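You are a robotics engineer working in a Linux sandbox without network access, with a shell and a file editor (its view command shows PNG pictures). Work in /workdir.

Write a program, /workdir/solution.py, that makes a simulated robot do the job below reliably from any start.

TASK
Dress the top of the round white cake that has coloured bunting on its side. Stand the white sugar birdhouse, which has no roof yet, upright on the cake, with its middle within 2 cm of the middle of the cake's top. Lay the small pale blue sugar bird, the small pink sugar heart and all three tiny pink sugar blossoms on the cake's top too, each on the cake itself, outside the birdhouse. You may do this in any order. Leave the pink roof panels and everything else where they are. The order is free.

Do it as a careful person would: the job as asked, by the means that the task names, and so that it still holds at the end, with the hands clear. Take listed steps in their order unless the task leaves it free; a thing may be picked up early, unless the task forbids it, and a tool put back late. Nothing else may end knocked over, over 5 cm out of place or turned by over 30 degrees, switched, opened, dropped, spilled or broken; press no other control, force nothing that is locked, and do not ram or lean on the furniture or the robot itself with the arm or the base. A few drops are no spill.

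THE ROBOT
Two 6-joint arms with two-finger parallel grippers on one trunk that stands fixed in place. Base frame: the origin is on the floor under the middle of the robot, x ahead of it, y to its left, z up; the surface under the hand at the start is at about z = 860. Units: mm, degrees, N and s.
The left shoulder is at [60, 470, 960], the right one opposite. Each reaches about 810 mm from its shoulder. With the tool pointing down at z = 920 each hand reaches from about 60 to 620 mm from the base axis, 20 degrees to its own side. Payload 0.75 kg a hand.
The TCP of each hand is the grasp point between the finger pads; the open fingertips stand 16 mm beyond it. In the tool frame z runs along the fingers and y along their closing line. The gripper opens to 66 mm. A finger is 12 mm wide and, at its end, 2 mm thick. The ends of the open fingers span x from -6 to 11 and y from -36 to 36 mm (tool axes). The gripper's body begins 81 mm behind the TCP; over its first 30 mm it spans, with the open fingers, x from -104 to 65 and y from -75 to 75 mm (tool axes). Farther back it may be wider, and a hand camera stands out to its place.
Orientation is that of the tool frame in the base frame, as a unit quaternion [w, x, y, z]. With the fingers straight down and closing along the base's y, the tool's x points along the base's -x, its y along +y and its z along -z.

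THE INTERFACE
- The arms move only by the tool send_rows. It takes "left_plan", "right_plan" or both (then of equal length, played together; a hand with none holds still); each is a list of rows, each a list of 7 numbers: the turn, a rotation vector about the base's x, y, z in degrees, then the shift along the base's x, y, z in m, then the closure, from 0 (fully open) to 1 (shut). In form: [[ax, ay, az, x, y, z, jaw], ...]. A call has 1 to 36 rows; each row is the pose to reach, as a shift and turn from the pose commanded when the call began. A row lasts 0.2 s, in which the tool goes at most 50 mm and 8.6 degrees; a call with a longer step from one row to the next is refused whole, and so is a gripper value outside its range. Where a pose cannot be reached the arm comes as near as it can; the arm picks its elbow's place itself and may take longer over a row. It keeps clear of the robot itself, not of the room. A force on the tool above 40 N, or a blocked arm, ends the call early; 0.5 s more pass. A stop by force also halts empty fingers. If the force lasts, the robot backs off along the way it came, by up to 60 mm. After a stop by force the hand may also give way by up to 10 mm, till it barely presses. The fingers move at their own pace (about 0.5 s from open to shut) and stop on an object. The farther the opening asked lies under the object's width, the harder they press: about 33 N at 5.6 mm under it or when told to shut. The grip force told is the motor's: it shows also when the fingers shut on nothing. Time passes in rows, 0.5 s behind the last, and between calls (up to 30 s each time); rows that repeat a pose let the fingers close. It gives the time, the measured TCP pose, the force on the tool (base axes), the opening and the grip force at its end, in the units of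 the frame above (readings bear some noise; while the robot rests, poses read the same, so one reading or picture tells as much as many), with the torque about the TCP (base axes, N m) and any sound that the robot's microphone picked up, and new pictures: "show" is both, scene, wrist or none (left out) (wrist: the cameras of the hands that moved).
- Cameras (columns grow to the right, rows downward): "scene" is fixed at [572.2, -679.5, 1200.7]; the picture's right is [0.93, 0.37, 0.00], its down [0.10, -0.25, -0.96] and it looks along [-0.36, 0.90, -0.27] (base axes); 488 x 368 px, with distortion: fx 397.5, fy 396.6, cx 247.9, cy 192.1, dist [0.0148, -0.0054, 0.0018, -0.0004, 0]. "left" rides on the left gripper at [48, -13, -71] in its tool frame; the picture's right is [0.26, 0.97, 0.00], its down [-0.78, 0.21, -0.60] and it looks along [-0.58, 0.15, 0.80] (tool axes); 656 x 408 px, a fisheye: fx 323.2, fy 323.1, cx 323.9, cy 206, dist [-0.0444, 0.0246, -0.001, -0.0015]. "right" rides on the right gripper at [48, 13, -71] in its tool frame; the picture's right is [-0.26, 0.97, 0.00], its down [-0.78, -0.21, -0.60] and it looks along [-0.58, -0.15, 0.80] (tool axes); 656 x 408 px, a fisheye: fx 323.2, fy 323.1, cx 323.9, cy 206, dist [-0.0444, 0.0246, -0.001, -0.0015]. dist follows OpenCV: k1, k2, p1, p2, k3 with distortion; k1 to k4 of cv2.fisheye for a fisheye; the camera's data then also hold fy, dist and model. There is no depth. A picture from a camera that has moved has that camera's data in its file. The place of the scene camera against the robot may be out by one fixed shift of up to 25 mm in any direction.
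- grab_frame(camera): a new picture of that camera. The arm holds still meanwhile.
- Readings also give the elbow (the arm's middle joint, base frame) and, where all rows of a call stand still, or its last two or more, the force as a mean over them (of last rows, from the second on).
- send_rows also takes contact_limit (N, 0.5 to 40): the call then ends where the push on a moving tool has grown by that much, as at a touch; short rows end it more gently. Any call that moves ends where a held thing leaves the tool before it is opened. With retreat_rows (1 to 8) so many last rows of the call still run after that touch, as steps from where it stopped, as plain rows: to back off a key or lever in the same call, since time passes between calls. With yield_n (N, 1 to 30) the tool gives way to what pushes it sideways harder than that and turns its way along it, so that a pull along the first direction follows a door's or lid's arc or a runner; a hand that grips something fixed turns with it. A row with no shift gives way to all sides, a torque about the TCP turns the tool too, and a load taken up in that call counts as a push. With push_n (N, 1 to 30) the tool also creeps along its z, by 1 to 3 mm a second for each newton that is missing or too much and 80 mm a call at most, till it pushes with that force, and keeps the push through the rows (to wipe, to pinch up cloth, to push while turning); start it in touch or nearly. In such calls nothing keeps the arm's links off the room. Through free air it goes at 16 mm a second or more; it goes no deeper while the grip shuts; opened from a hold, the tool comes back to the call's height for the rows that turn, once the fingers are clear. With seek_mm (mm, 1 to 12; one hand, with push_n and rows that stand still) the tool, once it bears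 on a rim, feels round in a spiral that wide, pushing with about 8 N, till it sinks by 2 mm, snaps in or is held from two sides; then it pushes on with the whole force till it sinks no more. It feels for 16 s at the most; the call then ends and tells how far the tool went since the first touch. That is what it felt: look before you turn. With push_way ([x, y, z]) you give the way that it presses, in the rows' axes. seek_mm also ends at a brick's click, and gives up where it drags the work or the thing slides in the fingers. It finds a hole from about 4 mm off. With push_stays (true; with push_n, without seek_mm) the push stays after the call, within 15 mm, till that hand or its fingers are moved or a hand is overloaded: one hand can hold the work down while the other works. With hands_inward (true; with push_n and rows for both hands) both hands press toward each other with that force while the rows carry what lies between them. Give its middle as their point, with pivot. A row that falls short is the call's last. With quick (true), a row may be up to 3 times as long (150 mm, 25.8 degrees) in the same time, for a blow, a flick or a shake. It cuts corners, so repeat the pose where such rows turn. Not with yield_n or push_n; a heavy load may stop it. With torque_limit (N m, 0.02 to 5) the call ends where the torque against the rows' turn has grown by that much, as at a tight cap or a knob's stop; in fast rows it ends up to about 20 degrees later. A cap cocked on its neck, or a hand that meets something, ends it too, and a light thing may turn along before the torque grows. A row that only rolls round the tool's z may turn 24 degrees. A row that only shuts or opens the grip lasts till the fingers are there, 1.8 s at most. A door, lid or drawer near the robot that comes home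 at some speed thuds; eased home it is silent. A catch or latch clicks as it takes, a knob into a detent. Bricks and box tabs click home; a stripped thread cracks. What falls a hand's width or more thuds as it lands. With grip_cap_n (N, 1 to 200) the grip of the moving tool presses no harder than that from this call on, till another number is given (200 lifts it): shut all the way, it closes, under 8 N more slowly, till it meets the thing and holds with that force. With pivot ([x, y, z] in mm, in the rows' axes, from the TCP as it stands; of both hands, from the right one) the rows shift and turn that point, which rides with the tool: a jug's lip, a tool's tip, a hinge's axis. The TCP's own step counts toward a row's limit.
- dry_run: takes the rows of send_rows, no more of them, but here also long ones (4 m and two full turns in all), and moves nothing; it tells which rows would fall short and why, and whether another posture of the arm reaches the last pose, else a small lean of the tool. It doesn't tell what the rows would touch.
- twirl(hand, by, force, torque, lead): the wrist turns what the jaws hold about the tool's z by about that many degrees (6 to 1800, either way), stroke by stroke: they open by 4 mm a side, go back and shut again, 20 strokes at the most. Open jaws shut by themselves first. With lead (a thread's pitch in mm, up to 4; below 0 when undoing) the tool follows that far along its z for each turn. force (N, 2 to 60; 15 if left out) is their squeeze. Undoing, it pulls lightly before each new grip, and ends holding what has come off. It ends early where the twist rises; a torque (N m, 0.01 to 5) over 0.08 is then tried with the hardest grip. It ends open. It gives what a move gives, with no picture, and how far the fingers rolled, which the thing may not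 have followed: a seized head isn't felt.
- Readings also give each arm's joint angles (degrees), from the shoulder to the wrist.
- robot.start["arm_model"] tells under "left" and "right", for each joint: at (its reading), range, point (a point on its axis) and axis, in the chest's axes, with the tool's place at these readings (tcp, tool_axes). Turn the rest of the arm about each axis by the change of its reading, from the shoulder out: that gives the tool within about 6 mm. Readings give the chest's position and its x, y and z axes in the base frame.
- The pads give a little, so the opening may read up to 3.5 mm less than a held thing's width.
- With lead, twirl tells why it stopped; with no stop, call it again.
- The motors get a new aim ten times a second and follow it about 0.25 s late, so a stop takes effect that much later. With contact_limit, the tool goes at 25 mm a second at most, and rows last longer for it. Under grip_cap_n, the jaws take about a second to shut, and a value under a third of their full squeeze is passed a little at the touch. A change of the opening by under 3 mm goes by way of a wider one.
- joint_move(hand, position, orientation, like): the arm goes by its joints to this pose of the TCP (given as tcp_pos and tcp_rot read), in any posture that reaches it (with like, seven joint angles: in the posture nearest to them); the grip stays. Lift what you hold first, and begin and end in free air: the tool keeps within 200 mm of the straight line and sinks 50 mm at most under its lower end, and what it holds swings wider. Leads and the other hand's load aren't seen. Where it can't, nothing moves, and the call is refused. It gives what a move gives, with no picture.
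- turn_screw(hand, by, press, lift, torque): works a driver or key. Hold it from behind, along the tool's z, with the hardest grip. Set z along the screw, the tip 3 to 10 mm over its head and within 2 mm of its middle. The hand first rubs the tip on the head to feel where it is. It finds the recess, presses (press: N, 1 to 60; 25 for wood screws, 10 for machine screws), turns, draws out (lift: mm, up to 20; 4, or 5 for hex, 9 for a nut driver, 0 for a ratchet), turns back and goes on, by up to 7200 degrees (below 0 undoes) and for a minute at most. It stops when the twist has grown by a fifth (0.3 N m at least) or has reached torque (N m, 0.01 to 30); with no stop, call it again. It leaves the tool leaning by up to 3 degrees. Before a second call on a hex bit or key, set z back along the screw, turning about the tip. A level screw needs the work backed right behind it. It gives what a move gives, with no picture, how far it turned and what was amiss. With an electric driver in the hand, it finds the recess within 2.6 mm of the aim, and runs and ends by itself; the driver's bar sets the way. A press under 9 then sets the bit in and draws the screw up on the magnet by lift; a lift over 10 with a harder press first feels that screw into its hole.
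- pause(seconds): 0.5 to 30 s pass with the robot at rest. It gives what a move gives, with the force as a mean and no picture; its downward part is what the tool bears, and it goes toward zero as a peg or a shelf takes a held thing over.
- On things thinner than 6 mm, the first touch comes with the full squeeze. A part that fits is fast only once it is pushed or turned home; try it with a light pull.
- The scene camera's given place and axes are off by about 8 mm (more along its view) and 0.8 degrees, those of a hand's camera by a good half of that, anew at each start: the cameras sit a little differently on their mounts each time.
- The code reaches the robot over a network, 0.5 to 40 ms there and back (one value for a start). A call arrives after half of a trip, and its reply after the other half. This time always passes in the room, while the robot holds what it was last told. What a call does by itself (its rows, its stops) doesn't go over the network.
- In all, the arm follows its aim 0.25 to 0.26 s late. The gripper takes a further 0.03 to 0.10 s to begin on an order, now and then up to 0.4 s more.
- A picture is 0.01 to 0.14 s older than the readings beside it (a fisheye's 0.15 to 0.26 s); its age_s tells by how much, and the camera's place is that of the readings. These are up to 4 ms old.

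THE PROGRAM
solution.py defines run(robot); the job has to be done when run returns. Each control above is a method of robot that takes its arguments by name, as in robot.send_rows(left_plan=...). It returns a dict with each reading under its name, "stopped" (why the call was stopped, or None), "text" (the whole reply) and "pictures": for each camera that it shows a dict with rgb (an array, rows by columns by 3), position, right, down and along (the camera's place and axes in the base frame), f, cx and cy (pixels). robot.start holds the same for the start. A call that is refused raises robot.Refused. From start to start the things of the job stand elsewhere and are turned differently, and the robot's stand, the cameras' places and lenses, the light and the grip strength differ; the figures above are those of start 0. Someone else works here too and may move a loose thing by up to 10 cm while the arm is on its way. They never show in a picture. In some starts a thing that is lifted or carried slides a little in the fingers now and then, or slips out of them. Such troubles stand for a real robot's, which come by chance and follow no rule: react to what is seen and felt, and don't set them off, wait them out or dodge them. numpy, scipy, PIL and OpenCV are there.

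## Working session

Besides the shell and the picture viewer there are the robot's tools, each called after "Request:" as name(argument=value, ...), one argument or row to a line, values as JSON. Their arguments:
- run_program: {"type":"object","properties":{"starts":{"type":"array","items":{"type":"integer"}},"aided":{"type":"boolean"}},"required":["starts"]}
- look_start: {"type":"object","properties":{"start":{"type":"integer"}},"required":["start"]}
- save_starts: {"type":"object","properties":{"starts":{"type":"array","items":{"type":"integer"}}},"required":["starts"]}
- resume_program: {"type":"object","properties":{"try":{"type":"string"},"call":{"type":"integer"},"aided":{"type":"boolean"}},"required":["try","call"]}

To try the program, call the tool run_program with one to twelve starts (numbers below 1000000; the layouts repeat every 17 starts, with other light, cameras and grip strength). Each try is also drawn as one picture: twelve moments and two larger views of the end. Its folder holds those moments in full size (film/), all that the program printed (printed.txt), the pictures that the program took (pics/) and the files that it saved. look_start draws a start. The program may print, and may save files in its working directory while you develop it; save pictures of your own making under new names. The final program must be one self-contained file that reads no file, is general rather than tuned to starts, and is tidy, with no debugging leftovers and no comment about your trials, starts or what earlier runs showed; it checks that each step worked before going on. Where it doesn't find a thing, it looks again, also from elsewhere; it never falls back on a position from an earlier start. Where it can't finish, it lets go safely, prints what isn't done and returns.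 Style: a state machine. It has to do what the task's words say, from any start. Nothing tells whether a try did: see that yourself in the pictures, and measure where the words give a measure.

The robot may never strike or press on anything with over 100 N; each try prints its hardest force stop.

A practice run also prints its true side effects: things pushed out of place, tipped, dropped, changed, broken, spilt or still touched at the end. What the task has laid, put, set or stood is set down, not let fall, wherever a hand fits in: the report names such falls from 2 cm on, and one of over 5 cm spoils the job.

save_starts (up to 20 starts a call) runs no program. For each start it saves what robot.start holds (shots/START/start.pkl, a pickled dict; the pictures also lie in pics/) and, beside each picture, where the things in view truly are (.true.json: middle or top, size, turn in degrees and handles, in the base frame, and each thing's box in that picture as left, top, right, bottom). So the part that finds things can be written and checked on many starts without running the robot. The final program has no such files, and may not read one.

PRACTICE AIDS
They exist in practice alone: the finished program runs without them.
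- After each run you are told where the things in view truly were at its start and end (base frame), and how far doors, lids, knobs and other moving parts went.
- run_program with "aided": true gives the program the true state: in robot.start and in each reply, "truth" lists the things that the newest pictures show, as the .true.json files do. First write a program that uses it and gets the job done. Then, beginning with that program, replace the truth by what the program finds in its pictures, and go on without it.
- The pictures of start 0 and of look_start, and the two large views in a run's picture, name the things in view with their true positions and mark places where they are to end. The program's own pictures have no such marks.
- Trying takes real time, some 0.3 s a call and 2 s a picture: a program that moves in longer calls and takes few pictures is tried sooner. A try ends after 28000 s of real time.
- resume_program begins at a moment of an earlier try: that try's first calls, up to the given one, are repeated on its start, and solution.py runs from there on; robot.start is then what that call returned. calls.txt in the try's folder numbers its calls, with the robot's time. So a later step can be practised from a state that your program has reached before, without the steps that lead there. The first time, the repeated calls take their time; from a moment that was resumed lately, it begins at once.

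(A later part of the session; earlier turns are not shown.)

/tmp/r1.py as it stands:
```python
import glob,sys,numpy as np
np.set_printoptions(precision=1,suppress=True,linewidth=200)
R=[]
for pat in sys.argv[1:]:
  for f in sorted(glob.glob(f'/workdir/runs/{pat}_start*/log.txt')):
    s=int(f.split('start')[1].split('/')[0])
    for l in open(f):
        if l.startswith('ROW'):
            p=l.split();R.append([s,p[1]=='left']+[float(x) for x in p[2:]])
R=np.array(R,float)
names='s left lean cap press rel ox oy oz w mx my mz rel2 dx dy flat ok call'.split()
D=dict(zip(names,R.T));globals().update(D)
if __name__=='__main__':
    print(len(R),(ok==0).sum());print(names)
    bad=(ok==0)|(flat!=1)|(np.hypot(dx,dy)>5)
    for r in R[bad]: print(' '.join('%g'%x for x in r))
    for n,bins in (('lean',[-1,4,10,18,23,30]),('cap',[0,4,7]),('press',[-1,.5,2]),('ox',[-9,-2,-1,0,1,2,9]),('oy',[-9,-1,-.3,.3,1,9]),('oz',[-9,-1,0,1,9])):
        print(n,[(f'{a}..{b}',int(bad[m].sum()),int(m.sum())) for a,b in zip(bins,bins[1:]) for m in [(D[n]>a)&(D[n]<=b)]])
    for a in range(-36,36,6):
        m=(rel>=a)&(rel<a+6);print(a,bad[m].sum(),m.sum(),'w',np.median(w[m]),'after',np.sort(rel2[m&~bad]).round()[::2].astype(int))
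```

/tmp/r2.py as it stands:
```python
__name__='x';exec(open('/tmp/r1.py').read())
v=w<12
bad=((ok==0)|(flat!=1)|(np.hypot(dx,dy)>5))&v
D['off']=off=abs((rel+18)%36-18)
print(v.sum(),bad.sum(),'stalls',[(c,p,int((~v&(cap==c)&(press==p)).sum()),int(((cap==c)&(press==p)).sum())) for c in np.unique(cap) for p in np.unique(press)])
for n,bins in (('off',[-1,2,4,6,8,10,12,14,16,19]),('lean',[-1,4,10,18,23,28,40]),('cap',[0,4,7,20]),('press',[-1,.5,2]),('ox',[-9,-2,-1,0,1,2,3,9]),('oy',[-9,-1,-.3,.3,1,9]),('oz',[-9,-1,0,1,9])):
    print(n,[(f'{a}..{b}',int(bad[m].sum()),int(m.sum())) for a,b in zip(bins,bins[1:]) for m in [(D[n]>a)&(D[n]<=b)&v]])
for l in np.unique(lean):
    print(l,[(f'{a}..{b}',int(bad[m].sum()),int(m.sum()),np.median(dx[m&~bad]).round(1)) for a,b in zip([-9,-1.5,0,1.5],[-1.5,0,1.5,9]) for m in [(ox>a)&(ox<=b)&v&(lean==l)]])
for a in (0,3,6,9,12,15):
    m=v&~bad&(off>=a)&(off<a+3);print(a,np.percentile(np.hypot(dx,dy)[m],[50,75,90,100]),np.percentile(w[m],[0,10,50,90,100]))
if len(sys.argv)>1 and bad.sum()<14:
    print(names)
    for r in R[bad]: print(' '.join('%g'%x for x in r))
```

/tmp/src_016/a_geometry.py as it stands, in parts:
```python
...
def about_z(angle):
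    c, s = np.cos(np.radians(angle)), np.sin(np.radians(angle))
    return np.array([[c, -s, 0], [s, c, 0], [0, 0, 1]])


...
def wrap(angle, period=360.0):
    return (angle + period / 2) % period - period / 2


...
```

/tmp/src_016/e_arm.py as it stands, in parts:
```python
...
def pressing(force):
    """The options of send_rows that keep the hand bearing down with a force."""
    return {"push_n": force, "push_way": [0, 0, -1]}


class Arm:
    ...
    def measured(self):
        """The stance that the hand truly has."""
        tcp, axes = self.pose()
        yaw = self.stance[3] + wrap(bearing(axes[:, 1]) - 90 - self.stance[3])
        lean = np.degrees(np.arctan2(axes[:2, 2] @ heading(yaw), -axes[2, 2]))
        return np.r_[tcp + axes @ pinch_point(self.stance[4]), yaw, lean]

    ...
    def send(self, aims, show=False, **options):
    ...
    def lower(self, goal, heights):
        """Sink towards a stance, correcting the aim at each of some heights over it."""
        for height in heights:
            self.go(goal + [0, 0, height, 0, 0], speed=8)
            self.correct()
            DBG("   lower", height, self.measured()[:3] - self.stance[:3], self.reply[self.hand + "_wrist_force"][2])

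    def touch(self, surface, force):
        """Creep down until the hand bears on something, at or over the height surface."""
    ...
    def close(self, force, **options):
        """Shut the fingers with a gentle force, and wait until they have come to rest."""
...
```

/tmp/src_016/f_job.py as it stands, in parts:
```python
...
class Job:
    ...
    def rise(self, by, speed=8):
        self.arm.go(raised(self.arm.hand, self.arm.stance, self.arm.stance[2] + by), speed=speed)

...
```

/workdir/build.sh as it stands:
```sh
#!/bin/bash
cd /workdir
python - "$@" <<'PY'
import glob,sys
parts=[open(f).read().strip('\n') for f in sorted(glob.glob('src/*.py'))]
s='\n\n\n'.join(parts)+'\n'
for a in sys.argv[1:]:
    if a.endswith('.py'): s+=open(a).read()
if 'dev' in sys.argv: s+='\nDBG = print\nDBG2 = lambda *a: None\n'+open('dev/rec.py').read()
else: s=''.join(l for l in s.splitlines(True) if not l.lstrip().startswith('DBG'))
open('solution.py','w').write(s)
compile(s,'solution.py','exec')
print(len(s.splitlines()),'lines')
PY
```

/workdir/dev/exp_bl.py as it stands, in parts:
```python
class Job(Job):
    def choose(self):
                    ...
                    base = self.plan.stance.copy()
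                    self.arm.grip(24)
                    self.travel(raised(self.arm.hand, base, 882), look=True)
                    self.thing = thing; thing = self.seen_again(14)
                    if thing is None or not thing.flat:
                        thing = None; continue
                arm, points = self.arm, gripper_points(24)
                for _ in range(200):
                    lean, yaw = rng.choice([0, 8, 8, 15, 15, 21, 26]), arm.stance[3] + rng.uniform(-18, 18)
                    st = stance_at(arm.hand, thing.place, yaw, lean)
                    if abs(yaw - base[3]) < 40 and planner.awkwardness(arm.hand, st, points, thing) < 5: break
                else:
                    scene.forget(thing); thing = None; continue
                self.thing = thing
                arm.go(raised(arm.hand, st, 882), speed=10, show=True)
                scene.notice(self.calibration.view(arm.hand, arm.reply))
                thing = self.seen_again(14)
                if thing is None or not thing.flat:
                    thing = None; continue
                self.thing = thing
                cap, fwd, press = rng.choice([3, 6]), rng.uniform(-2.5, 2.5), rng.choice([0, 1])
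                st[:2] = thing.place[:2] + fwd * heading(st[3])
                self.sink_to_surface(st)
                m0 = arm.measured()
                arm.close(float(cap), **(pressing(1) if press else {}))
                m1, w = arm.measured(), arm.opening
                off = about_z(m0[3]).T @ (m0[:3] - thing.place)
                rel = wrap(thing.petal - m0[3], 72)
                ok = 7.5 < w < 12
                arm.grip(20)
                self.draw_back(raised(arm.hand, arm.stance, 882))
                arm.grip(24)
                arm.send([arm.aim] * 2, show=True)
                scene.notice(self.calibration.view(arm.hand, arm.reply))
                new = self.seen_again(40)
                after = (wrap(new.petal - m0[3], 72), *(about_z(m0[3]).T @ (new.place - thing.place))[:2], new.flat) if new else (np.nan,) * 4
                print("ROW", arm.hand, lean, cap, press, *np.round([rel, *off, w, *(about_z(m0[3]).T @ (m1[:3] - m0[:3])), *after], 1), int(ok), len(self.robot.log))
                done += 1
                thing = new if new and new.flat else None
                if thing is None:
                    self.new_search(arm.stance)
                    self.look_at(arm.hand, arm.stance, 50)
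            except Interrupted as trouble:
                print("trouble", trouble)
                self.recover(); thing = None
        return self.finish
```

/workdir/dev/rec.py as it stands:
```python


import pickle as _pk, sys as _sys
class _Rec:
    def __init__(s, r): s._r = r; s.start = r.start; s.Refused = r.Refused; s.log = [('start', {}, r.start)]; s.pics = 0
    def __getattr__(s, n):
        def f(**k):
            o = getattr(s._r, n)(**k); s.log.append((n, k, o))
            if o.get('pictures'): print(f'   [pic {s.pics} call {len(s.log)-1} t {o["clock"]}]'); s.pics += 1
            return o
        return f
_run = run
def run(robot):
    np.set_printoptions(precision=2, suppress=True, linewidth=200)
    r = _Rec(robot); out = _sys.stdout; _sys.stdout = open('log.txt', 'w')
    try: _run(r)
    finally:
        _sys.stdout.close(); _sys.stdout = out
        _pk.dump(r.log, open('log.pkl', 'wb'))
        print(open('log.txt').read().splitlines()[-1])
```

```bash
cd /workdir && python - <<'E'
p='dev/exp_bl.py';s=open(p).read()
s=s.replace("lean, yaw = rng.choice([0, 8, 8, 15, 15, 21, 26]), arm.stance[3] + rng.uniform(-18, 18)",
"lean, yaw = rng.choice([0, 8, 15, 21, 21, 26, 26, 31, 38]), arm.stance[3] + wrap(thing.petal - arm.stance[3], 36) + 36 * rng.choice([-1, 0, 1])")
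s=s.replace("cap, fwd, press = rng.choice([3, 6]), rng.uniform(-2.5, 2.5), rng.choice([0, 1])","cap, fwd, press = rng.choice([4, 6]), rng.uniform(0, 4), 1\n                st[3] += wrap(thing.petal - st[3], 36) + rng.uniform(-3, 3)")
s=s.replace("""                arm.close(float(cap), **(pressing(1) if press else {}))
                m1, w = arm.measured(), arm.opening
                off = about_z(m0[3]).T @ (m0[:3] - thing.place)
                rel = wrap(thing.petal - m0[3], 72)
                ok = 7.5 < w < 12
""","""                off = about_z(m0[3]).T @ (m0[:3] - thing.place)
                rel = wrap(thing.petal - m0[3], 72)
                print("PRE", lean, cap, round(rel), off)
                arm.close(float(cap), **(pressing(1) if press else {}))
                m1, w = arm.measured(), arm.opening
                ok = 7.5 < w < 12
                if ok:
                    self.rise(17, speed=6)
                    ok = 7.5 < arm.opening < 12
                if ok:
                    arm.lower(st, (10, 6))
                    arm.touch(st[2], 3)
""")
open(p,'w').write(s)
E
./build.sh dev dev/exp_bl.py
```

```text
1758 lines
```

Request:
run_program(
  starts=[0,3,4,5,14],
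)

```text
start 0: the program ran to its end; ended at 1685 s after 1223 calls; force stops 0; side effects: none; picture: runs/018_start0/film.png
truly, at the start (base frame, mm): sugar bird middle [503.0, 207.0, 862.0], turned 102.0 degrees; display cake top top [340.0, 0.0, 960.0], turned -90.0 degrees; sugar blossom middle [454.0, -238.0, 862.0], turned 72.0 degrees; sugar blossom middle [373.0, -131.0, 862.0], turned 65.0 degrees; sugar blossom middle [403.0, 236.0, 862.0], turned 31.0 degrees; sugar heart middle [427.0, 162.0, 861.0], turned -27.0 degrees; sugar birdhouse middle [329.0, -240.0, 905.0], turned 0.0 degrees; display cake middle [340.0, 0.0, 910.0], turned -90.0 degrees; kitchen scale tare button middle [524.0, 680.0, 879.0], slid to -0.0 (shut 0.0, open 2.0); dried paste offcut middle [541.0, 624.0, 862.0], turned -55.0 degrees; gum paste ball middle [600.0, 530.0, 884.0]; kitchen scale middle [610.0, 735.0, 869.0], turned -90.0 degrees
truly, at the end (base frame, mm): sugar bird middle [503.0, 207.0, 862.0], turned 102.0 degrees; display cake top top [340.0, 0.0, 960.0], turned -90.0 degrees; sugar blossom middle [454.0, -238.0, 862.0], turned 72.0 degrees; sugar blossom middle [373.0, -131.0, 862.0], turned 65.0 degrees; sugar blossom middle [417.0, 219.0, 862.0], turned 29.0 degrees; sugar heart middle [427.0, 162.0, 861.0], turned -27.0 degrees; sugar birdhouse middle [329.0, -240.0, 905.0], turned 0.0 degrees
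truly, parts that move: kitchen scale tare button slides from 0 (shut) to 2 (open) mm: -0 at the start, -0 to -0 on the way, -0 at the end; plunger button slides from 0 (shut) to 5 (open) mm: -0 at the start, -0 to -0 on the way, -0 at the end; turntable plate turns from 0 (shut) to 360 (open) degrees: -0 at the start, -0 to -0 on the way, -0 at the end
Not done, or not seen done: bird, heart, blossom, blossom, blossom, birdhouse

start 3: the program ran to its end; ended at 1618 s after 1120 calls; force stops 0; side effects: none; picture: runs/018_start3/film.png
truly, at the start (base frame, mm): sugar bird middle [465.0, 319.0, 862.0], turned 65.0 degrees; display cake top top [340.0, 50.0, 960.0], turned -90.0 degrees; sugar blossom middle [386.0, -229.0, 862.0], turned 106.0 degrees; sugar blossom middle [462.0, -161.0, 862.0], turned -64.0 degrees; sugar blossom middle [457.0, 284.0, 862.0], turned 14.0 degrees; sugar heart middle [346.0, 281.0, 861.0], turned -48.0 degrees; sugar birdhouse middle [374.0, -83.0, 905.0], turned 0.0 degrees; display cake middle [340.0, 50.0, 910.0], turned -90.0 degrees; drying pad middle [635.0, 245.0, 869.0], turned -94.0 degrees; sugar roof panel middle [642.0, -103.0, 877.0], turned -84.0 degrees
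truly, at the end (base frame, mm): sugar bird middle [465.0, 319.0, 862.0], turned 65.0 degrees; display cake top top [340.0, 50.0, 960.0], turned -90.0 degrees; sugar blossom middle [500.0, 327.0, 862.0], turned 123.0 degrees; sugar heart middle [346.0, 281.0, 861.0], turned -48.0 degrees; sugar birdhouse middle [374.0, -83.0, 905.0], turned 0.0 degrees
truly, parts that move: plunger button slides from 0 (shut) to 5 (open) mm: -0 at the start, -0 to -0 on the way, -0 at the end; turntable plate turns from 0 (shut) to 360 (open) degrees: -0 at the start, -0 to -0 on the way, -0 at the end; kitchen scale tare button slides from 0 (shut) to 2 (open) mm: -0 at the start, -0 to -0 on the way, -0 at the end
Not done, or not seen done: bird, heart, blossom, blossom, blossom, birdhouse

start 4: the program ran to its end; ended at 1737 s after 1197 calls; force stops 0; side effects: none; picture: runs/018_start4/film.png
truly, at the start (base frame, mm): sugar bird middle [422.0, 124.0, 862.0], turned 33.0 degrees; display cake top top [340.0, 0.0, 960.0], turned -90.0 degrees; sugar blossom middle [301.0, -209.0, 862.0], turned 55.0 degrees; sugar blossom middle [512.0, 257.0, 862.0], turned -107.0 degrees; sugar heart middle [263.0, 134.0, 861.0], turned -84.0 degrees; sugar birdhouse middle [441.0, -316.0, 905.0], turned 0.0 degrees; display cake middle [340.0, 0.0, 910.0], turned -90.0 degrees; sugar perch middle [602.0, 245.0, 880.0], turned -90.0 degrees
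truly, at the end (base frame, mm): sugar bird middle [422.0, 124.0, 862.0], turned 33.0 degrees; display cake top top [340.0, 0.0, 960.0], turned -90.0 degrees; sugar blossom middle [330.0, -283.0, 862.0], turned 48.0 degrees; sugar blossom middle [512.0, 239.0, 862.0], turned -145.0 degrees; sugar heart middle [263.0, 134.0, 861.0], turned -84.0 degrees; sugar birdhouse middle [441.0, -316.0, 905.0], turned 0.0 degrees
truly, parts that move: plunger button slides from 0 (shut) to 5 (open) mm: -0 at the start, -0 to -0 on the way, -0 at the end; turntable plate turns from 0 (shut) to 360 (open) degrees: -0 at the start, -0 to -0 on the way, -0 at the end
Not done, or not seen done: bird, heart, blossom, blossom, blossom, birdhouse

start 5: the program ran to its end; ended at 1670 s after 1187 calls; force stops 0; side effects: none; picture: runs/018_start5/film.png
truly, at the start (base frame, mm): sugar bird middle [441.0, 184.0, 862.0], turned 24.0 degrees; display cake top top [340.0, 0.0, 960.0], turned -90.0 degrees; sugar blossom middle [372.0, -265.0, 862.0], turned -46.0 degrees; sugar blossom middle [364.0, -200.0, 862.0], turned -43.0 degrees; sugar heart middle [384.0, 134.0, 861.0], turned -142.0 degrees; sugar birdhouse middle [401.0, -160.0, 905.0], turned 0.0 degrees; display cake middle [340.0, 0.0, 910.0], turned -90.0 degrees
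truly, at the end (base frame, mm): sugar bird middle [441.0, 184.0, 862.0], turned 24.0 degrees; display cake top top [340.0, 0.0, 960.0], turned -90.0 degrees; sugar blossom middle [386.0, -264.0, 862.0], turned -42.0 degrees; sugar blossom middle [367.0, -195.0, 862.0], turned -43.0 degrees; sugar blossom middle [512.0, 166.0, 862.0], turned -137.0 degrees; sugar heart middle [384.0, 134.0, 861.0], turned -142.0 degrees; sugar birdhouse middle [401.0, -160.0, 905.0], turned 0.0 degrees
truly, parts that move: plunger button slides from 0 (shut) to 5 (open) mm: -0 at the start, -0 to -0 on the way, -0 at the end; turntable plate turns from 0 (shut) to 360 (open) degrees: -0 at the start, -0 to -0 on the way, -0 at the end
Not done, or not seen done: bird, heart, blossom, blossom, blossom, birdhouse

start 14: the program ran to its end; ended at 1697 s after 1209 calls; force stops 0; side effects: blossom on the floor; picture: runs/018_start14/film.png
truly, at the start (base frame, mm): sugar bird middle [507.0, 89.0, 862.0], turned -56.0 degrees; display cake top top [340.0, 0.0, 960.0], turned -90.0 degrees; sugar blossom middle [290.0, 287.0, 862.0], turned -159.0 degrees; sugar heart middle [518.0, 207.0, 861.0], turned 90.0 degrees; sugar birdhouse middle [475.0, -194.0, 905.0], turned 0.0 degrees; display cake middle [340.0, 0.0, 910.0], turned -90.0 degrees; kitchen scale tare button middle [524.0, 680.0, 879.0], slid to -0.0 (shut 0.0, open 2.0); dried paste offcut middle [541.0, 624.0, 862.0], turned -55.0 degrees; gum paste ball middle [600.0, 530.0, 884.0]; kitchen scale middle [610.0, 735.0, 869.0], turned -90.0 degrees
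truly, at the end (base frame, mm): sugar bird middle [507.0, 89.0, 862.0], turned -56.0 degrees; display cake top top [340.0, 0.0, 960.0], turned -90.0 degrees; sugar blossom middle [393.0, -107.0, 862.0], turned -104.0 degrees; sugar heart middle [518.0, 207.0, 861.0], turned 90.0 degrees; sugar birdhouse middle [475.0, -194.0, 905.0], turned 0.0 degrees
truly, parts that move: kitchen scale tare button slides from 0 (shut) to 2 (open) mm: -0 at the start, -0 to -0 on the way, -0 at the end; plunger button slides from 0 (shut) to 5 (open) mm: -0 at the start, -0 to -0 on the way, -0 at the end; turntable plate turns from 0 (shut) to 360 (open) degrees: -0 at the start, -0 to -0 on the way, -0 at the end
Not done, or not seen done: bird, heart, blossom, blossom, blossom, birdhouse
```

```bash
cd /workdir && python /tmp/r2.py 018 2>&1 | grep -v -i -E 'warn|ret = |return _m' | sed 's/np.float64//g' | cut -c1-260; grep -h trouble runs/018_*/log.txt | cut -c1-150 | sort | uniq -c
```

```text
298 8 stalls [((4.0), (1.0), 2, 159), ((6.0), (1.0), 0, 141)]
off [('-1..2', 5, 205), ('2..4', 3, 93), ('4..6', 0, 0), ('6..8', 0, 0), ('8..10', 0, 0), ('10..12', 0, 0), ('12..14', 0, 0), ('14..16', 0, 0), ('16..19', 0, 0)]
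lean [('-1..4', 1, 31), ('4..10', 1, 39), ('10..18', 0, 35), ('18..23', 0, 71), ('23..28', 1, 77), ('28..40', 5, 45)]
cap [('0..4', 0, 157), ('4..7', 8, 141), ('7..20', 0, 0)]
press [('-1..0.5', 0, 0), ('0.5..2', 8, 298)]
ox [('-9..-2', 0, 0), ('-2..-1', 0, 1), ('-1..0', 1, 17), ('0..1', 1, 49), ('1..2', 0, 68), ('2..3', 0, 76), ('3..9', 6, 87)]
oy [('-9..-1', 1, 48), ('-1..-0.3', 4, 63), ('-0.3..0.3', 1, 74), ('0.3..1', 2, 90), ('1..9', 0, 23)]
oz [('-9..-1', 0, 0), ('-1..0', 2, 137), ('0..1', 5, 152), ('1..9', 1, 9)]
0.0 [('-9..-1.5', 0, 0, (nan)), ('-1.5..0', 0, 2, (-1.6)), ('0..1.5', 0, 13, (0.1)), ('1.5..9', 1, 16, (0.4))]
8.0 [('-9..-1.5', 0, 0, (nan)), ('-1.5..0', 0, 1, (0.5)), ('0..1.5', 1, 12, (0.8)), ('1.5..9', 0, 26, (-0.0))]
15.0 [('-9..-1.5', 0, 0, (nan)), ('-1.5..0', 0, 0, (nan)), ('0..1.5', 0, 11, (0.9)), ('1.5..9', 0, 24, (0.2))]
21.0 [('-9..-1.5', 0, 0, (nan)), ('-1.5..0', 0, 5, (1.2)), ('0..1.5', 0, 21, (0.8)), ('1.5..9', 0, 45, (0.6))]
26.0 [('-9..-1.5', 0, 0, (nan)), ('-1.5..0', 0, 5, (1.4)), ('0..1.5', 0, 14, (0.7)), ('1.5..9', 1, 58, (0.3))]
31.0 [('-9..-1.5', 0, 0, (nan)), ('-1.5..0', 0, 2, (1.4)), ('0..1.5', 0, 9, (0.3)), ('1.5..9', 3, 24, (0.6))]
38.0 [('-9..-1.5', 0, 0, (nan)), ('-1.5..0', 1, 3, (1.4)), ('0..1.5', 0, 2, (1.2)), ('1.5..9', 1, 5, (0.8))]
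0 [1.1 1.5 2.1 4.1] [ 8.8  9.2  9.5  9.9 10.6]
3 [0.9 1.5 1.7 2.2] [ 9.   9.2  9.6  9.9 10. ]
Traceback (most recent call last):
  File "/tmp/r2.py", line 11, in <module>
    m=v&~bad&(off>=a)&(off<a+3);print(a,np.percentile(np.hypot(dx,dy)[m],[50,75,90,100]),np.percentile(w[m],[0,10,50,90,100]))
                                        ~~~~~~~~~~~~~^^^^^^^^^^^^^^^^^^^^^^^^^^^^^^^^^^^
IndexError: index -1 is out of bounds for axis 0 with size 0
```

```bash
cd /workdir && sed -i 's/^for a in (0,3,6,9,12,15):/for a in (0,):/' /tmp/r2.py && python /tmp/r2.py 018 2>&1 | tail -9; python - <<'E'
import sys;sys.argv=['','018']
__name__='x';exec(open('/tmp/r1.py').read())
for r in R[w>12]: print(' '.join('%g'%x for x in r))
E
```

```text
['s', 'left', 'lean', 'cap', 'press', 'rel', 'ox', 'oy', 'oz', 'w', 'mx', 'my', 'mz', 'rel2', 'dx', 'dy', 'flat', 'ok', 'call']
14 1 8 6 1 -2.9 0.8 -0.4 0.2 0.1 -0.2 -0.2 0 nan nan nan nan 0 229
3 1 26 6 1 2.3 3.8 0.6 1.1 0.2 0.2 0.5 -0.1 -33 -11.9 -1.7 1 0 343
3 1 31 6 1 -0.1 5.6 -0.7 0.9 0.2 -0.4 1.5 0 nan nan nan nan 0 428
4 1 31 6 1 34.5 5 -3 0.6 0 0.4 2 -0.6 -1.5 -17.5 -6.9 1 0 378
4 1 38 6 1 1.4 4 0.8 0.4 9.1 -0.4 -1.6 -0.1 1.4 0.9 0.3 0 1 396
4 0 38 6 1 34.3 -0.3 -0.6 -0.6 9.3 0.7 -0.5 -0.1 34.8 1.7 1 0 1 545
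5 0 31 6 1 -35.4 4.1 -0.9 -0.6 9.3 -0.5 -0.6 0.2 -35.5 0.6 0.2 0 1 854
5 0 0 6 1 33.3 3.5 0.1 0.4 9.5 -0.1 0.3 0 nan nan nan nan 1 1161
14 1 26 4 1 -33.4 3.4 1.1 -0.6 20.2 0.1 -0.4 0.1 -34.1 0.3 -0.4 1 0 59
4 0 21 4 1 2.3 0.8 1.4 -0.3 22.2 -0 0.1 -0 6.3 -0.1 0.3 1 0 804
```

```bash
cd /workdir && python - <<'E'
p='dev/exp_bl.py';s=open(p).read()
s=s.replace("rng.choice([0, 8, 15, 21, 21, 26, 26, 31, 38]), arm.stance[3] + wrap(thing.petal - arm.stance[3], 36) + 36 * rng.choice([-1, 0, 1])","rng.choice([8, 15, 21, 21, 26, 26]), arm.stance[3] + rng.uniform(-15, 15)")
s=s.replace("cap, fwd, press = rng.choice([4, 6]), rng.uniform(0, 4), 1\n                st[3] += wrap(thing.petal - st[3], 36) + rng.uniform(-3, 3)",
"cap, fwd, press = rng.choice([4, 5, 9]), rng.uniform(-2, 1), 1\n                st[3] += wrap(thing.petal + 18 + rng.uniform(-9, 9) - st[3], 36)")
s=s.replace("""                arm.close(float(cap), **(pressing(1) if press else {}))
""","""                if cap > 4:
                    for opening in (12.0, 8.5):
                        arm.aimed_opening = opening
                        arm.send([arm.aim] * 2, grip_cap_n=4.0 if cap == 5 else 200.0, **pressing(1))
                        print("   step", arm.opening, arm.reply[arm.hand + "_grasp_force"], arm.reply["clock"])
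                if cap < 9:
                    arm.close(4.0, **pressing(1))
""")
s=s.replace("""                ok = 7.5 < w < 12
                if ok:
                    self.rise(17, speed=6)
                    ok = 7.5 < arm.opening < 12
                if ok:
                    arm.lower(st, (10, 6))
                    arm.touch(st[2], 3)
""","""                ok = (7.5 if cap < 9 else 8.85) < w < 12
""")
open(p,'w').write(s)
E
./build.sh dev dev/exp_bl.py
```

```text
1758 lines
```

Request:
run_program(
  starts=[0,1,3,14],
)

```text
start 0: the program ran to its end; ended at 1298 s after 867 calls; force stops 0; side effects: none; picture: runs/019_start0/film.png
truly, at the start (base frame, mm): sugar bird middle [503.0, 207.0, 862.0], turned 102.0 degrees; display cake top top [340.0, 0.0, 960.0], turned -90.0 degrees; sugar blossom middle [454.0, -238.0, 862.0], turned 72.0 degrees; sugar blossom middle [373.0, -131.0, 862.0], turned 65.0 degrees; sugar blossom middle [403.0, 236.0, 862.0], turned 31.0 degrees; sugar heart middle [427.0, 162.0, 861.0], turned -27.0 degrees; sugar birdhouse middle [329.0, -240.0, 905.0], turned 0.0 degrees; display cake middle [340.0, 0.0, 910.0], turned -90.0 degrees; kitchen scale tare button middle [524.0, 680.0, 879.0], slid to -0.0 (shut 0.0, open 2.0); dried paste offcut middle [541.0, 624.0, 862.0], turned -55.0 degrees; gum paste ball middle [600.0, 530.0, 884.0]; kitchen scale middle [610.0, 735.0, 869.0], turned -90.0 degrees
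truly, at the end (base frame, mm): sugar bird middle [503.0, 207.0, 862.0], turned 102.0 degrees; display cake top top [340.0, 0.0, 960.0], turned -90.0 degrees; sugar blossom middle [472.0, -236.0, 862.0], turned 20.0 degrees; sugar blossom middle [387.0, -173.0, 862.0], turned 153.0 degrees; sugar blossom middle [500.0, 148.0, 862.0], turned 0.0 degrees; sugar heart middle [427.0, 162.0, 861.0], turned -27.0 degrees; sugar birdhouse middle [329.0, -240.0, 905.0], turned 0.0 degrees
truly, parts that move: kitchen scale tare button slides from 0 (shut) to 2 (open) mm: -0 at the start, -0 to -0 on the way, -0 at the end; plunger button slides from 0 (shut) to 5 (open) mm: -0 at the start, -0 to -0 on the way, -0 at the end; turntable plate turns from 0 (shut) to 360 (open) degrees: -0 at the start, -0 to -0 on the way, -0 at the end
Not done, or not seen done: bird, heart, blossom, blossom, blossom, birdhouse

start 1: the program ran to its end; ended at 1433 s after 917 calls; force stops 0; side effects: blossom was dropped, not set down; sugar blossom was let fall 81 cm into its place; picture: runs/019_start1/film.png
truly, at the start (base frame, mm): sugar bird middle [363.0, 326.0, 862.0], turned 58.0 degrees; display cake top top [340.0, 50.0, 960.0], turned -90.0 degrees; sugar blossom middle [235.0, -180.0, 862.0], turned 166.0 degrees; sugar blossom middle [296.0, -180.0, 862.0], turned -172.0 degrees; sugar blossom middle [409.0, 167.0, 862.0], turned 37.0 degrees; sugar heart middle [332.0, 160.0, 861.0], turned 104.0 degrees; sugar birdhouse middle [387.0, -236.0, 905.0], turned 0.0 degrees; display cake middle [340.0, 50.0, 910.0], turned -90.0 degrees; sugar roof panel middle [642.0, -103.0, 877.0], turned -84.0 degrees
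truly, at the end (base frame, mm): sugar bird middle [363.0, 326.0, 862.0], turned 58.0 degrees; display cake top top [340.0, 50.0, 960.0], turned -90.0 degrees; sugar blossom middle [390.0, 221.0, 862.0], turned -135.0 degrees; sugar heart middle [332.0, 160.0, 861.0], turned 104.0 degrees; sugar birdhouse middle [387.0, -236.0, 905.0], turned 0.0 degrees
truly, parts that move: plunger button slides from 0 (shut) to 5 (open) mm: -0 at the start, -0 to -0 on the way, -0 at the end; turntable plate turns from 0 (shut) to 360 (open) degrees: -0 at the start, -0 to -0 on the way, -0 at the end
Not done, or not seen done: bird, heart, blossom, blossom, blossom, birdhouse

start 3: the program ran to its end; ended at 1254 s after 846 calls; force stops 0; side effects: blossom is still touched; blossom was dropped, not set down; sugar blossom was let fall 5 cm into its place; picture: runs/019_start3/film.png
truly, at the start (base frame, mm): sugar bird middle [465.0, 319.0, 862.0], turned 65.0 degrees; display cake top top [340.0, 50.0, 960.0], turned -90.0 degrees; sugar blossom middle [386.0, -229.0, 862.0], turned 106.0 degrees; sugar blossom middle [462.0, -161.0, 862.0], turned -64.0 degrees; sugar blossom middle [457.0, 284.0, 862.0], turned 14.0 degrees; sugar heart middle [346.0, 281.0, 861.0], turned -48.0 degrees; sugar birdhouse middle [374.0, -83.0, 905.0], turned 0.0 degrees; display cake middle [340.0, 50.0, 910.0], turned -90.0 degrees; drying pad middle [635.0, 245.0, 869.0], turned -94.0 degrees; sugar roof panel middle [642.0, -103.0, 877.0], turned -84.0 degrees
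truly, at the end (base frame, mm): sugar bird middle [435.0, 401.0, 862.0], turned 69.0 degrees; display cake top top [340.0, 50.0, 960.0], turned -90.0 degrees; sugar blossom middle [457.0, 389.0, 862.0], turned -61.0 degrees; sugar heart middle [346.0, 281.0, 861.0], turned -48.0 degrees; sugar birdhouse middle [374.0, -83.0, 905.0], turned 0.0 degrees
truly, parts that move: plunger button slides from 0 (shut) to 5 (open) mm: -0 at the start, -0 to -0 on the way, -0 at the end; turntable plate turns from 0 (shut) to 360 (open) degrees: -0 at the start, -0 to -0 on the way, -0 at the end
Not done, or not seen done: bird, heart, blossom, blossom, blossom, birdhouse

start 14: the program ran to its end; ended at 1404 s after 868 calls; force stops 0; side effects: brush red was pushed out of place; picture: runs/019_start14/film.png
truly, at the start (base frame, mm): sugar bird middle [507.0, 89.0, 862.0], turned -56.0 degrees; display cake top top [340.0, 0.0, 960.0], turned -90.0 degrees; sugar blossom middle [290.0, 287.0, 862.0], turned -159.0 degrees; sugar heart middle [518.0, 207.0, 861.0], turned 90.0 degrees; sugar birdhouse middle [475.0, -194.0, 905.0], turned 0.0 degrees; display cake middle [340.0, 0.0, 910.0], turned -90.0 degrees; kitchen scale tare button middle [524.0, 680.0, 879.0], slid to -0.0 (shut 0.0, open 2.0); dried paste offcut middle [541.0, 624.0, 862.0], turned -55.0 degrees; gum paste ball middle [600.0, 530.0, 884.0]; kitchen scale middle [610.0, 735.0, 869.0], turned -90.0 degrees
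truly, at the end (base frame, mm): sugar bird middle [507.0, 89.0, 862.0], turned -56.0 degrees; display cake top top [339.0, 3.0, 960.0], turned -90.0 degrees; sugar heart middle [518.0, 207.0, 861.0], turned 90.0 degrees; sugar birdhouse middle [475.0, -194.0, 905.0], turned 0.0 degrees
truly, parts that move: kitchen scale tare button slides from 0 (shut) to 2 (open) mm: -0 at the start, -0 to -0 on the way, -0 at the end; plunger button slides from 0 (shut) to 5 (open) mm: -0 at the start, -0 to -0 on the way, -0 at the end; turntable plate turns from 0 (shut) to 360 (open) degrees: -0 at the start, -0 to -0 on the way, -0 at the end
Not done, or not seen done: bird, heart, blossom, blossom, blossom, birdhouse
```

```bash
cd /workdir && python - <<'E'
import sys;sys.argv=['','019']
__name__='x';exec(open('/tmp/r1.py').read())
bad=((ok==0)|(flat!=1)|(np.hypot(dx,dy)>5))
for c in (4,5,9):
    m=cap==c;print(c,m.sum(),'stall',(w[m]>12).sum(),'bad',(bad&m&(w<12)).sum(),'far',(m&~(np.hypot(dx,dy)<20)).sum(),np.percentile(w[m],[10,50,90]))
    for r in R[bad&m]: print('   ',' '.join('%g'%x for x in r))
E
grep -h trouble runs/019_*/log.txt | cut -c1-150 | sort | uniq -c; grep -A4 PRE runs/019_start0/log.txt | head -24 | cut -c1-100
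```

```text
4 66 stall 2 bad 13 far 3 [ 0.3  9.5 10. ]
    0 1 26 4 1 13 -1.4 1.1 -0.6 0 0.3 -0.4 0.2 6.4 6.1 -7.8 1 0 50
    0 1 26 4 1 14 -0.1 -0.3 -0.5 0.3 -0.4 0.9 0.9 -34.7 4.3 0.4 1 0 131
    0 1 26 4 1 26 -1.1 0.4 -0.4 2.4 0 -0.8 0.6 24.1 4.6 -0.5 1 0 145
    0 1 26 4 1 -10.2 -1.4 -0.2 -0.2 12.9 -0.8 -0.7 -0.1 -8.1 -0.3 -0.9 1 0 270
    0 1 26 4 1 11.2 -2.2 -0.9 -0.2 0.3 -0.5 -1.3 -0 11.7 5 -4.7 1 0 312
    0 1 21 4 1 15.5 -0.7 -0.1 -0 13.6 -0.1 0.2 -0.1 17.1 0.1 -0.3 1 0 369
    0 0 8 4 1 -24.2 0.8 0.2 0.1 5.7 -0 -0.4 1.2 -34.3 7.5 0.3 1 0 512
    1 0 26 4 1 -15.5 -1.1 0.9 -0.1 0.1 -1.4 0.7 -0.1 nan nan nan nan 0 573
    14 0 21 4 1 20.4 -0.7 -0.8 -0.2 0.4 0.7 0.2 1.9 -33 3.8 -0.1 1 0 97
    14 0 21 4 1 -16.3 -2.5 1.1 -0.2 0 0.2 -0.6 0 35.7 31.9 3 1 0 125
    14 0 26 4 1 -15.1 0.9 1 -0.1 3.4 -0.6 0.1 0.4 -0.2 4.6 -2.9 1 0 273
    14 0 15 4 1 -11.7 -0.6 -0.2 0.2 6.8 1.1 0.7 1.3 -0.1 4.7 0.5 1 0 840
    3 0 26 4 1 9.4 -1.6 0.5 0 0.2 -0.7 -0.1 1.4 5.2 2.6 0.4 1 0 98
    3 0 21 4 1 21.3 -2.3 -0.5 0.2 0 0.1 -3.2 0.1 -32.5 30.2 -1.8 1 0 194
    3 0 15 4 1 -25.2 0.6 0.8 0.5 6.5 0.1 0.1 1.3 33.5 3.4 5 1 0 461
5 82 stall 2 bad 13 far 6 [ 8.6  9.7 10.2]
    0 1 21 5 1 15 -2.2 1.4 -0.2 0 0.1 -1.4 0.5 1.3 5.3 -2.8 1 0 285
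    0 0 8 5 1 -23.3 -0.7 0 0.3 3.2 0.3 -0.9 1.8 -23.7 3.2 -1 1 0 567
    0 0 8 5 1 -17.9 -0 -0.6 0.4 1 0.5 1.2 -0.3 nan nan nan nan 0 583
    0 0 15 5 1 -23 -0.8 -1.8 0 14 0 1.5 0.2 11.4 -3.4 1.1 1 0 780
    1 0 26 5 1 11.9 -2 -0.5 -0.3 0 0.3 -0.3 -0 nan nan nan nan 0 510
    1 0 26 5 1 11.5 -2.6 0.1 0.1 0 0.3 -0.1 -0 nan nan nan nan 0 608
    14 0 15 5 1 -11.7 1 1.7 0.4 9.2 -0.3 -1.1 0.7 16.2 4 -13.9 1 1 355
    14 0 15 5 1 17.2 -1.6 0.3 0.5 13.6 -0.2 1.1 -0.2 17.1 -0.3 0.2 1 0 400
    14 0 15 5 1 -25.3 0.5 0.9 0.6 10.1 -1.6 -0.7 -0.1 nan nan nan nan 1 523
    14 0 15 5 1 20.8 -0.7 0.8 0.3 10 0 0 0 34 5.4 1.3 1 1 563
    14 0 26 5 1 -14.4 -2.2 -0.9 0.1 4.3 -0 -1.4 0.2 nan nan nan nan 0 855
    3 1 8 5 1 -11.7 0.9 -0.1 1.1 9.6 -0.2 0.2 0.1 1.6 6.6 0.1 1 1 51
    3 0 26 5 1 -11.6 -1.4 0.5 0.4 0 0.2 2 0.4 1.7 5.7 3.2 1 0 209
    3 0 26 5 1 22.1 -1.8 1.4 0.3 9.3 0.3 -0.2 1 -28.1 -1.6 -5.3 1 1 475
    3 0 21 5 1 -26.6 0.8 -0.2 0.6 0.5 -0.3 1.6 0.1 -18 12.8 26.2 0 0 758
9 87 stall 0 bad 8 far 4 [9.1 9.5 9.9]
    0 1 26 9 1 -24 -1.9 1.8 -0.4 8.4 0.5 0.5 0.1 nan nan nan nan 0 422
    1 1 21 9 1 -11.5 -1.6 0.8 1.3 8.6 -0.3 0.8 -0.1 nan nan nan nan 0 115
    1 1 21 9 1 19 2.2 -1.5 1.3 9.1 -0.2 2.8 -0 nan nan nan nan 1 281
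    1 0 21 9 1 -17.7 -1.2 1.8 0.2 9.1 -0.1 1.3 -0.2 35.3 10.6 3 1 1 303
    14 0 21 9 1 19.5 0.9 0.2 0.2 9.5 -0.6 -0.3 0.1 -26.6 7.6 -1.3 1 1 747
    3 1 26 9 1 -19.2 -1.1 0.4 0.9 7.8 -0.1 -0 -0 nan nan nan nan 0 64
    3 0 15 9 1 -12 -0 -1 0.4 8.8 -0.5 -0.4 0.4 2.7 -0.4 -1.3 1 0 222
    3 0 26 9 1 23.6 -1.5 -0.3 0.5 8.1 -0.3 0.1 0.1 24.3 4.9 0.1 1 0 394
PRE 21 4 -13 [-1.9   0.03 -0.48]
   close 9.3 17.1 [ 0.79 -0.17 -2.39] 7.2 112.2
   close 9.3 17.0 [ 0.84 -0.39 -2.38] 7.8 113.1
   [pic 13 call 36 t 118.7]
   house fit [ -10.66 -239.15    0.  ] -1 0 0.0
--
PRE 26 4 13 [-1.38  1.14 -0.61]
   close 0.0 7.4 [ 0.47  0.56 -0.19] 8.6 129.8
   close 0.0 7.9 [ 0.57  0.46 -0.19] 6.0 130.7
   [pic 15 call 49 t 136.5]
   house fit [ -10.66 -239.15    0.  ] -1 0 0.0
--
PRE 21 9 18 [-2.51  1.08 -0.38]
   step 11.7 0.2 146.0
   step 9.9 6.5 146.9
   [pic 17 call 63 t 152.9]
   house fit [ -10.66 -239.15    0.  ] -1 0 0.0
--
PRE 26 9 20 [-1.24  1.18 -0.67]
   step 11.8 0.4 162.5
   step 8.9 0.1 164.1
   [pic 19 call 76 t 169.7]
   house fit [ -10.66 -239.15    0.  ] -1 0 0.0
--
```

```bash
cd /workdir && python - <<'E'
import glob,numpy as np
R=[]
for f in glob.glob('runs/018_*/log.txt')+glob.glob('runs/017_*/log.txt'):
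    last=None
    for l in open(f):
        p=l.split()
        if p[:1]==['close']: last=float(p[1]),float(p[2])
        if p[:1]==['ROW'] and p[4]=='1' and 7.5<last[0]<12: R.append((float(p[3]),float(p[2]),*last))
R=np.array(R)
for c in (3,4,6):
    m=R[:,0]==c;print(c,m.sum(),np.percentile(R[m,3],[0,10,25,50,75,90,97,100]),np.percentile(R[m,2],[0,10,50,90,100]))
E
grep -n 'ROW' runs/019_start14/log.txt | awk 'NR%6==0' | cut -c1-60 | head -3; python - <<'E'
import pickle,numpy as np
L=pickle.load(open('/workdir/runs/019_start14/log.pkl','rb'))
for i,(n,k,o) in enumerate(L):
    if 'push_n' in k and 'grip_cap_n' in k and i%12==0:
        h='left' if 'left_plan' in k else 'right';print(i,h,o[h+'_tcp_pos'],end='; ')
E
```

```text
3 74 [ 1.8    2.8    3.725  7.75  13.25  16.38  18.205 20.2  ] [ 7.6  9.2  9.6  9.9 11.5]
4 157 [ 2.6  3.4  4.   6.5 14.  16.2 17.7 20.3] [ 9.   9.2  9.6  9.9 10.6]
6 212 [ 3.3    5.21   6.4    9.95  13.325 16.19  17.534 18.8  ] [ 7.9   9.11  9.5   9.9  10.1 ]
114:ROW right 15 9 1 -23.0 1.3 -1.7 0.3 9.6 0.0 0.8 -0.1 -34
194:ROW right 21 9 1 26.2 -0.7 0.8 0.0 9.3 0.3 -0.3 0.1 35.4
276:ROW right 26 4 1 -15.1 0.9 1.0 -0.1 3.4 -0.6 0.1 0.4 -0.
36 right [463.0, -314.2, 878.9]; 132 right [507.9, -322.8, 880.0]; 144 right [513.5, -328.0, 880.0]; 240 right [522.8, -335.2, 877.2]; 348 right [526.1, -338.7, 879.8]; 408 right [524.0, -352.0, 879.1]; 456 right [527.5, -349.6, 877.3]; 516 right [525.3, -348.7, 878.2]; 624 right [397.5, -94.4, 876.4]; 708 right [397.3, -90.0, 875.4]; 768 right [396.8, -81.0, 875.7]; 
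```

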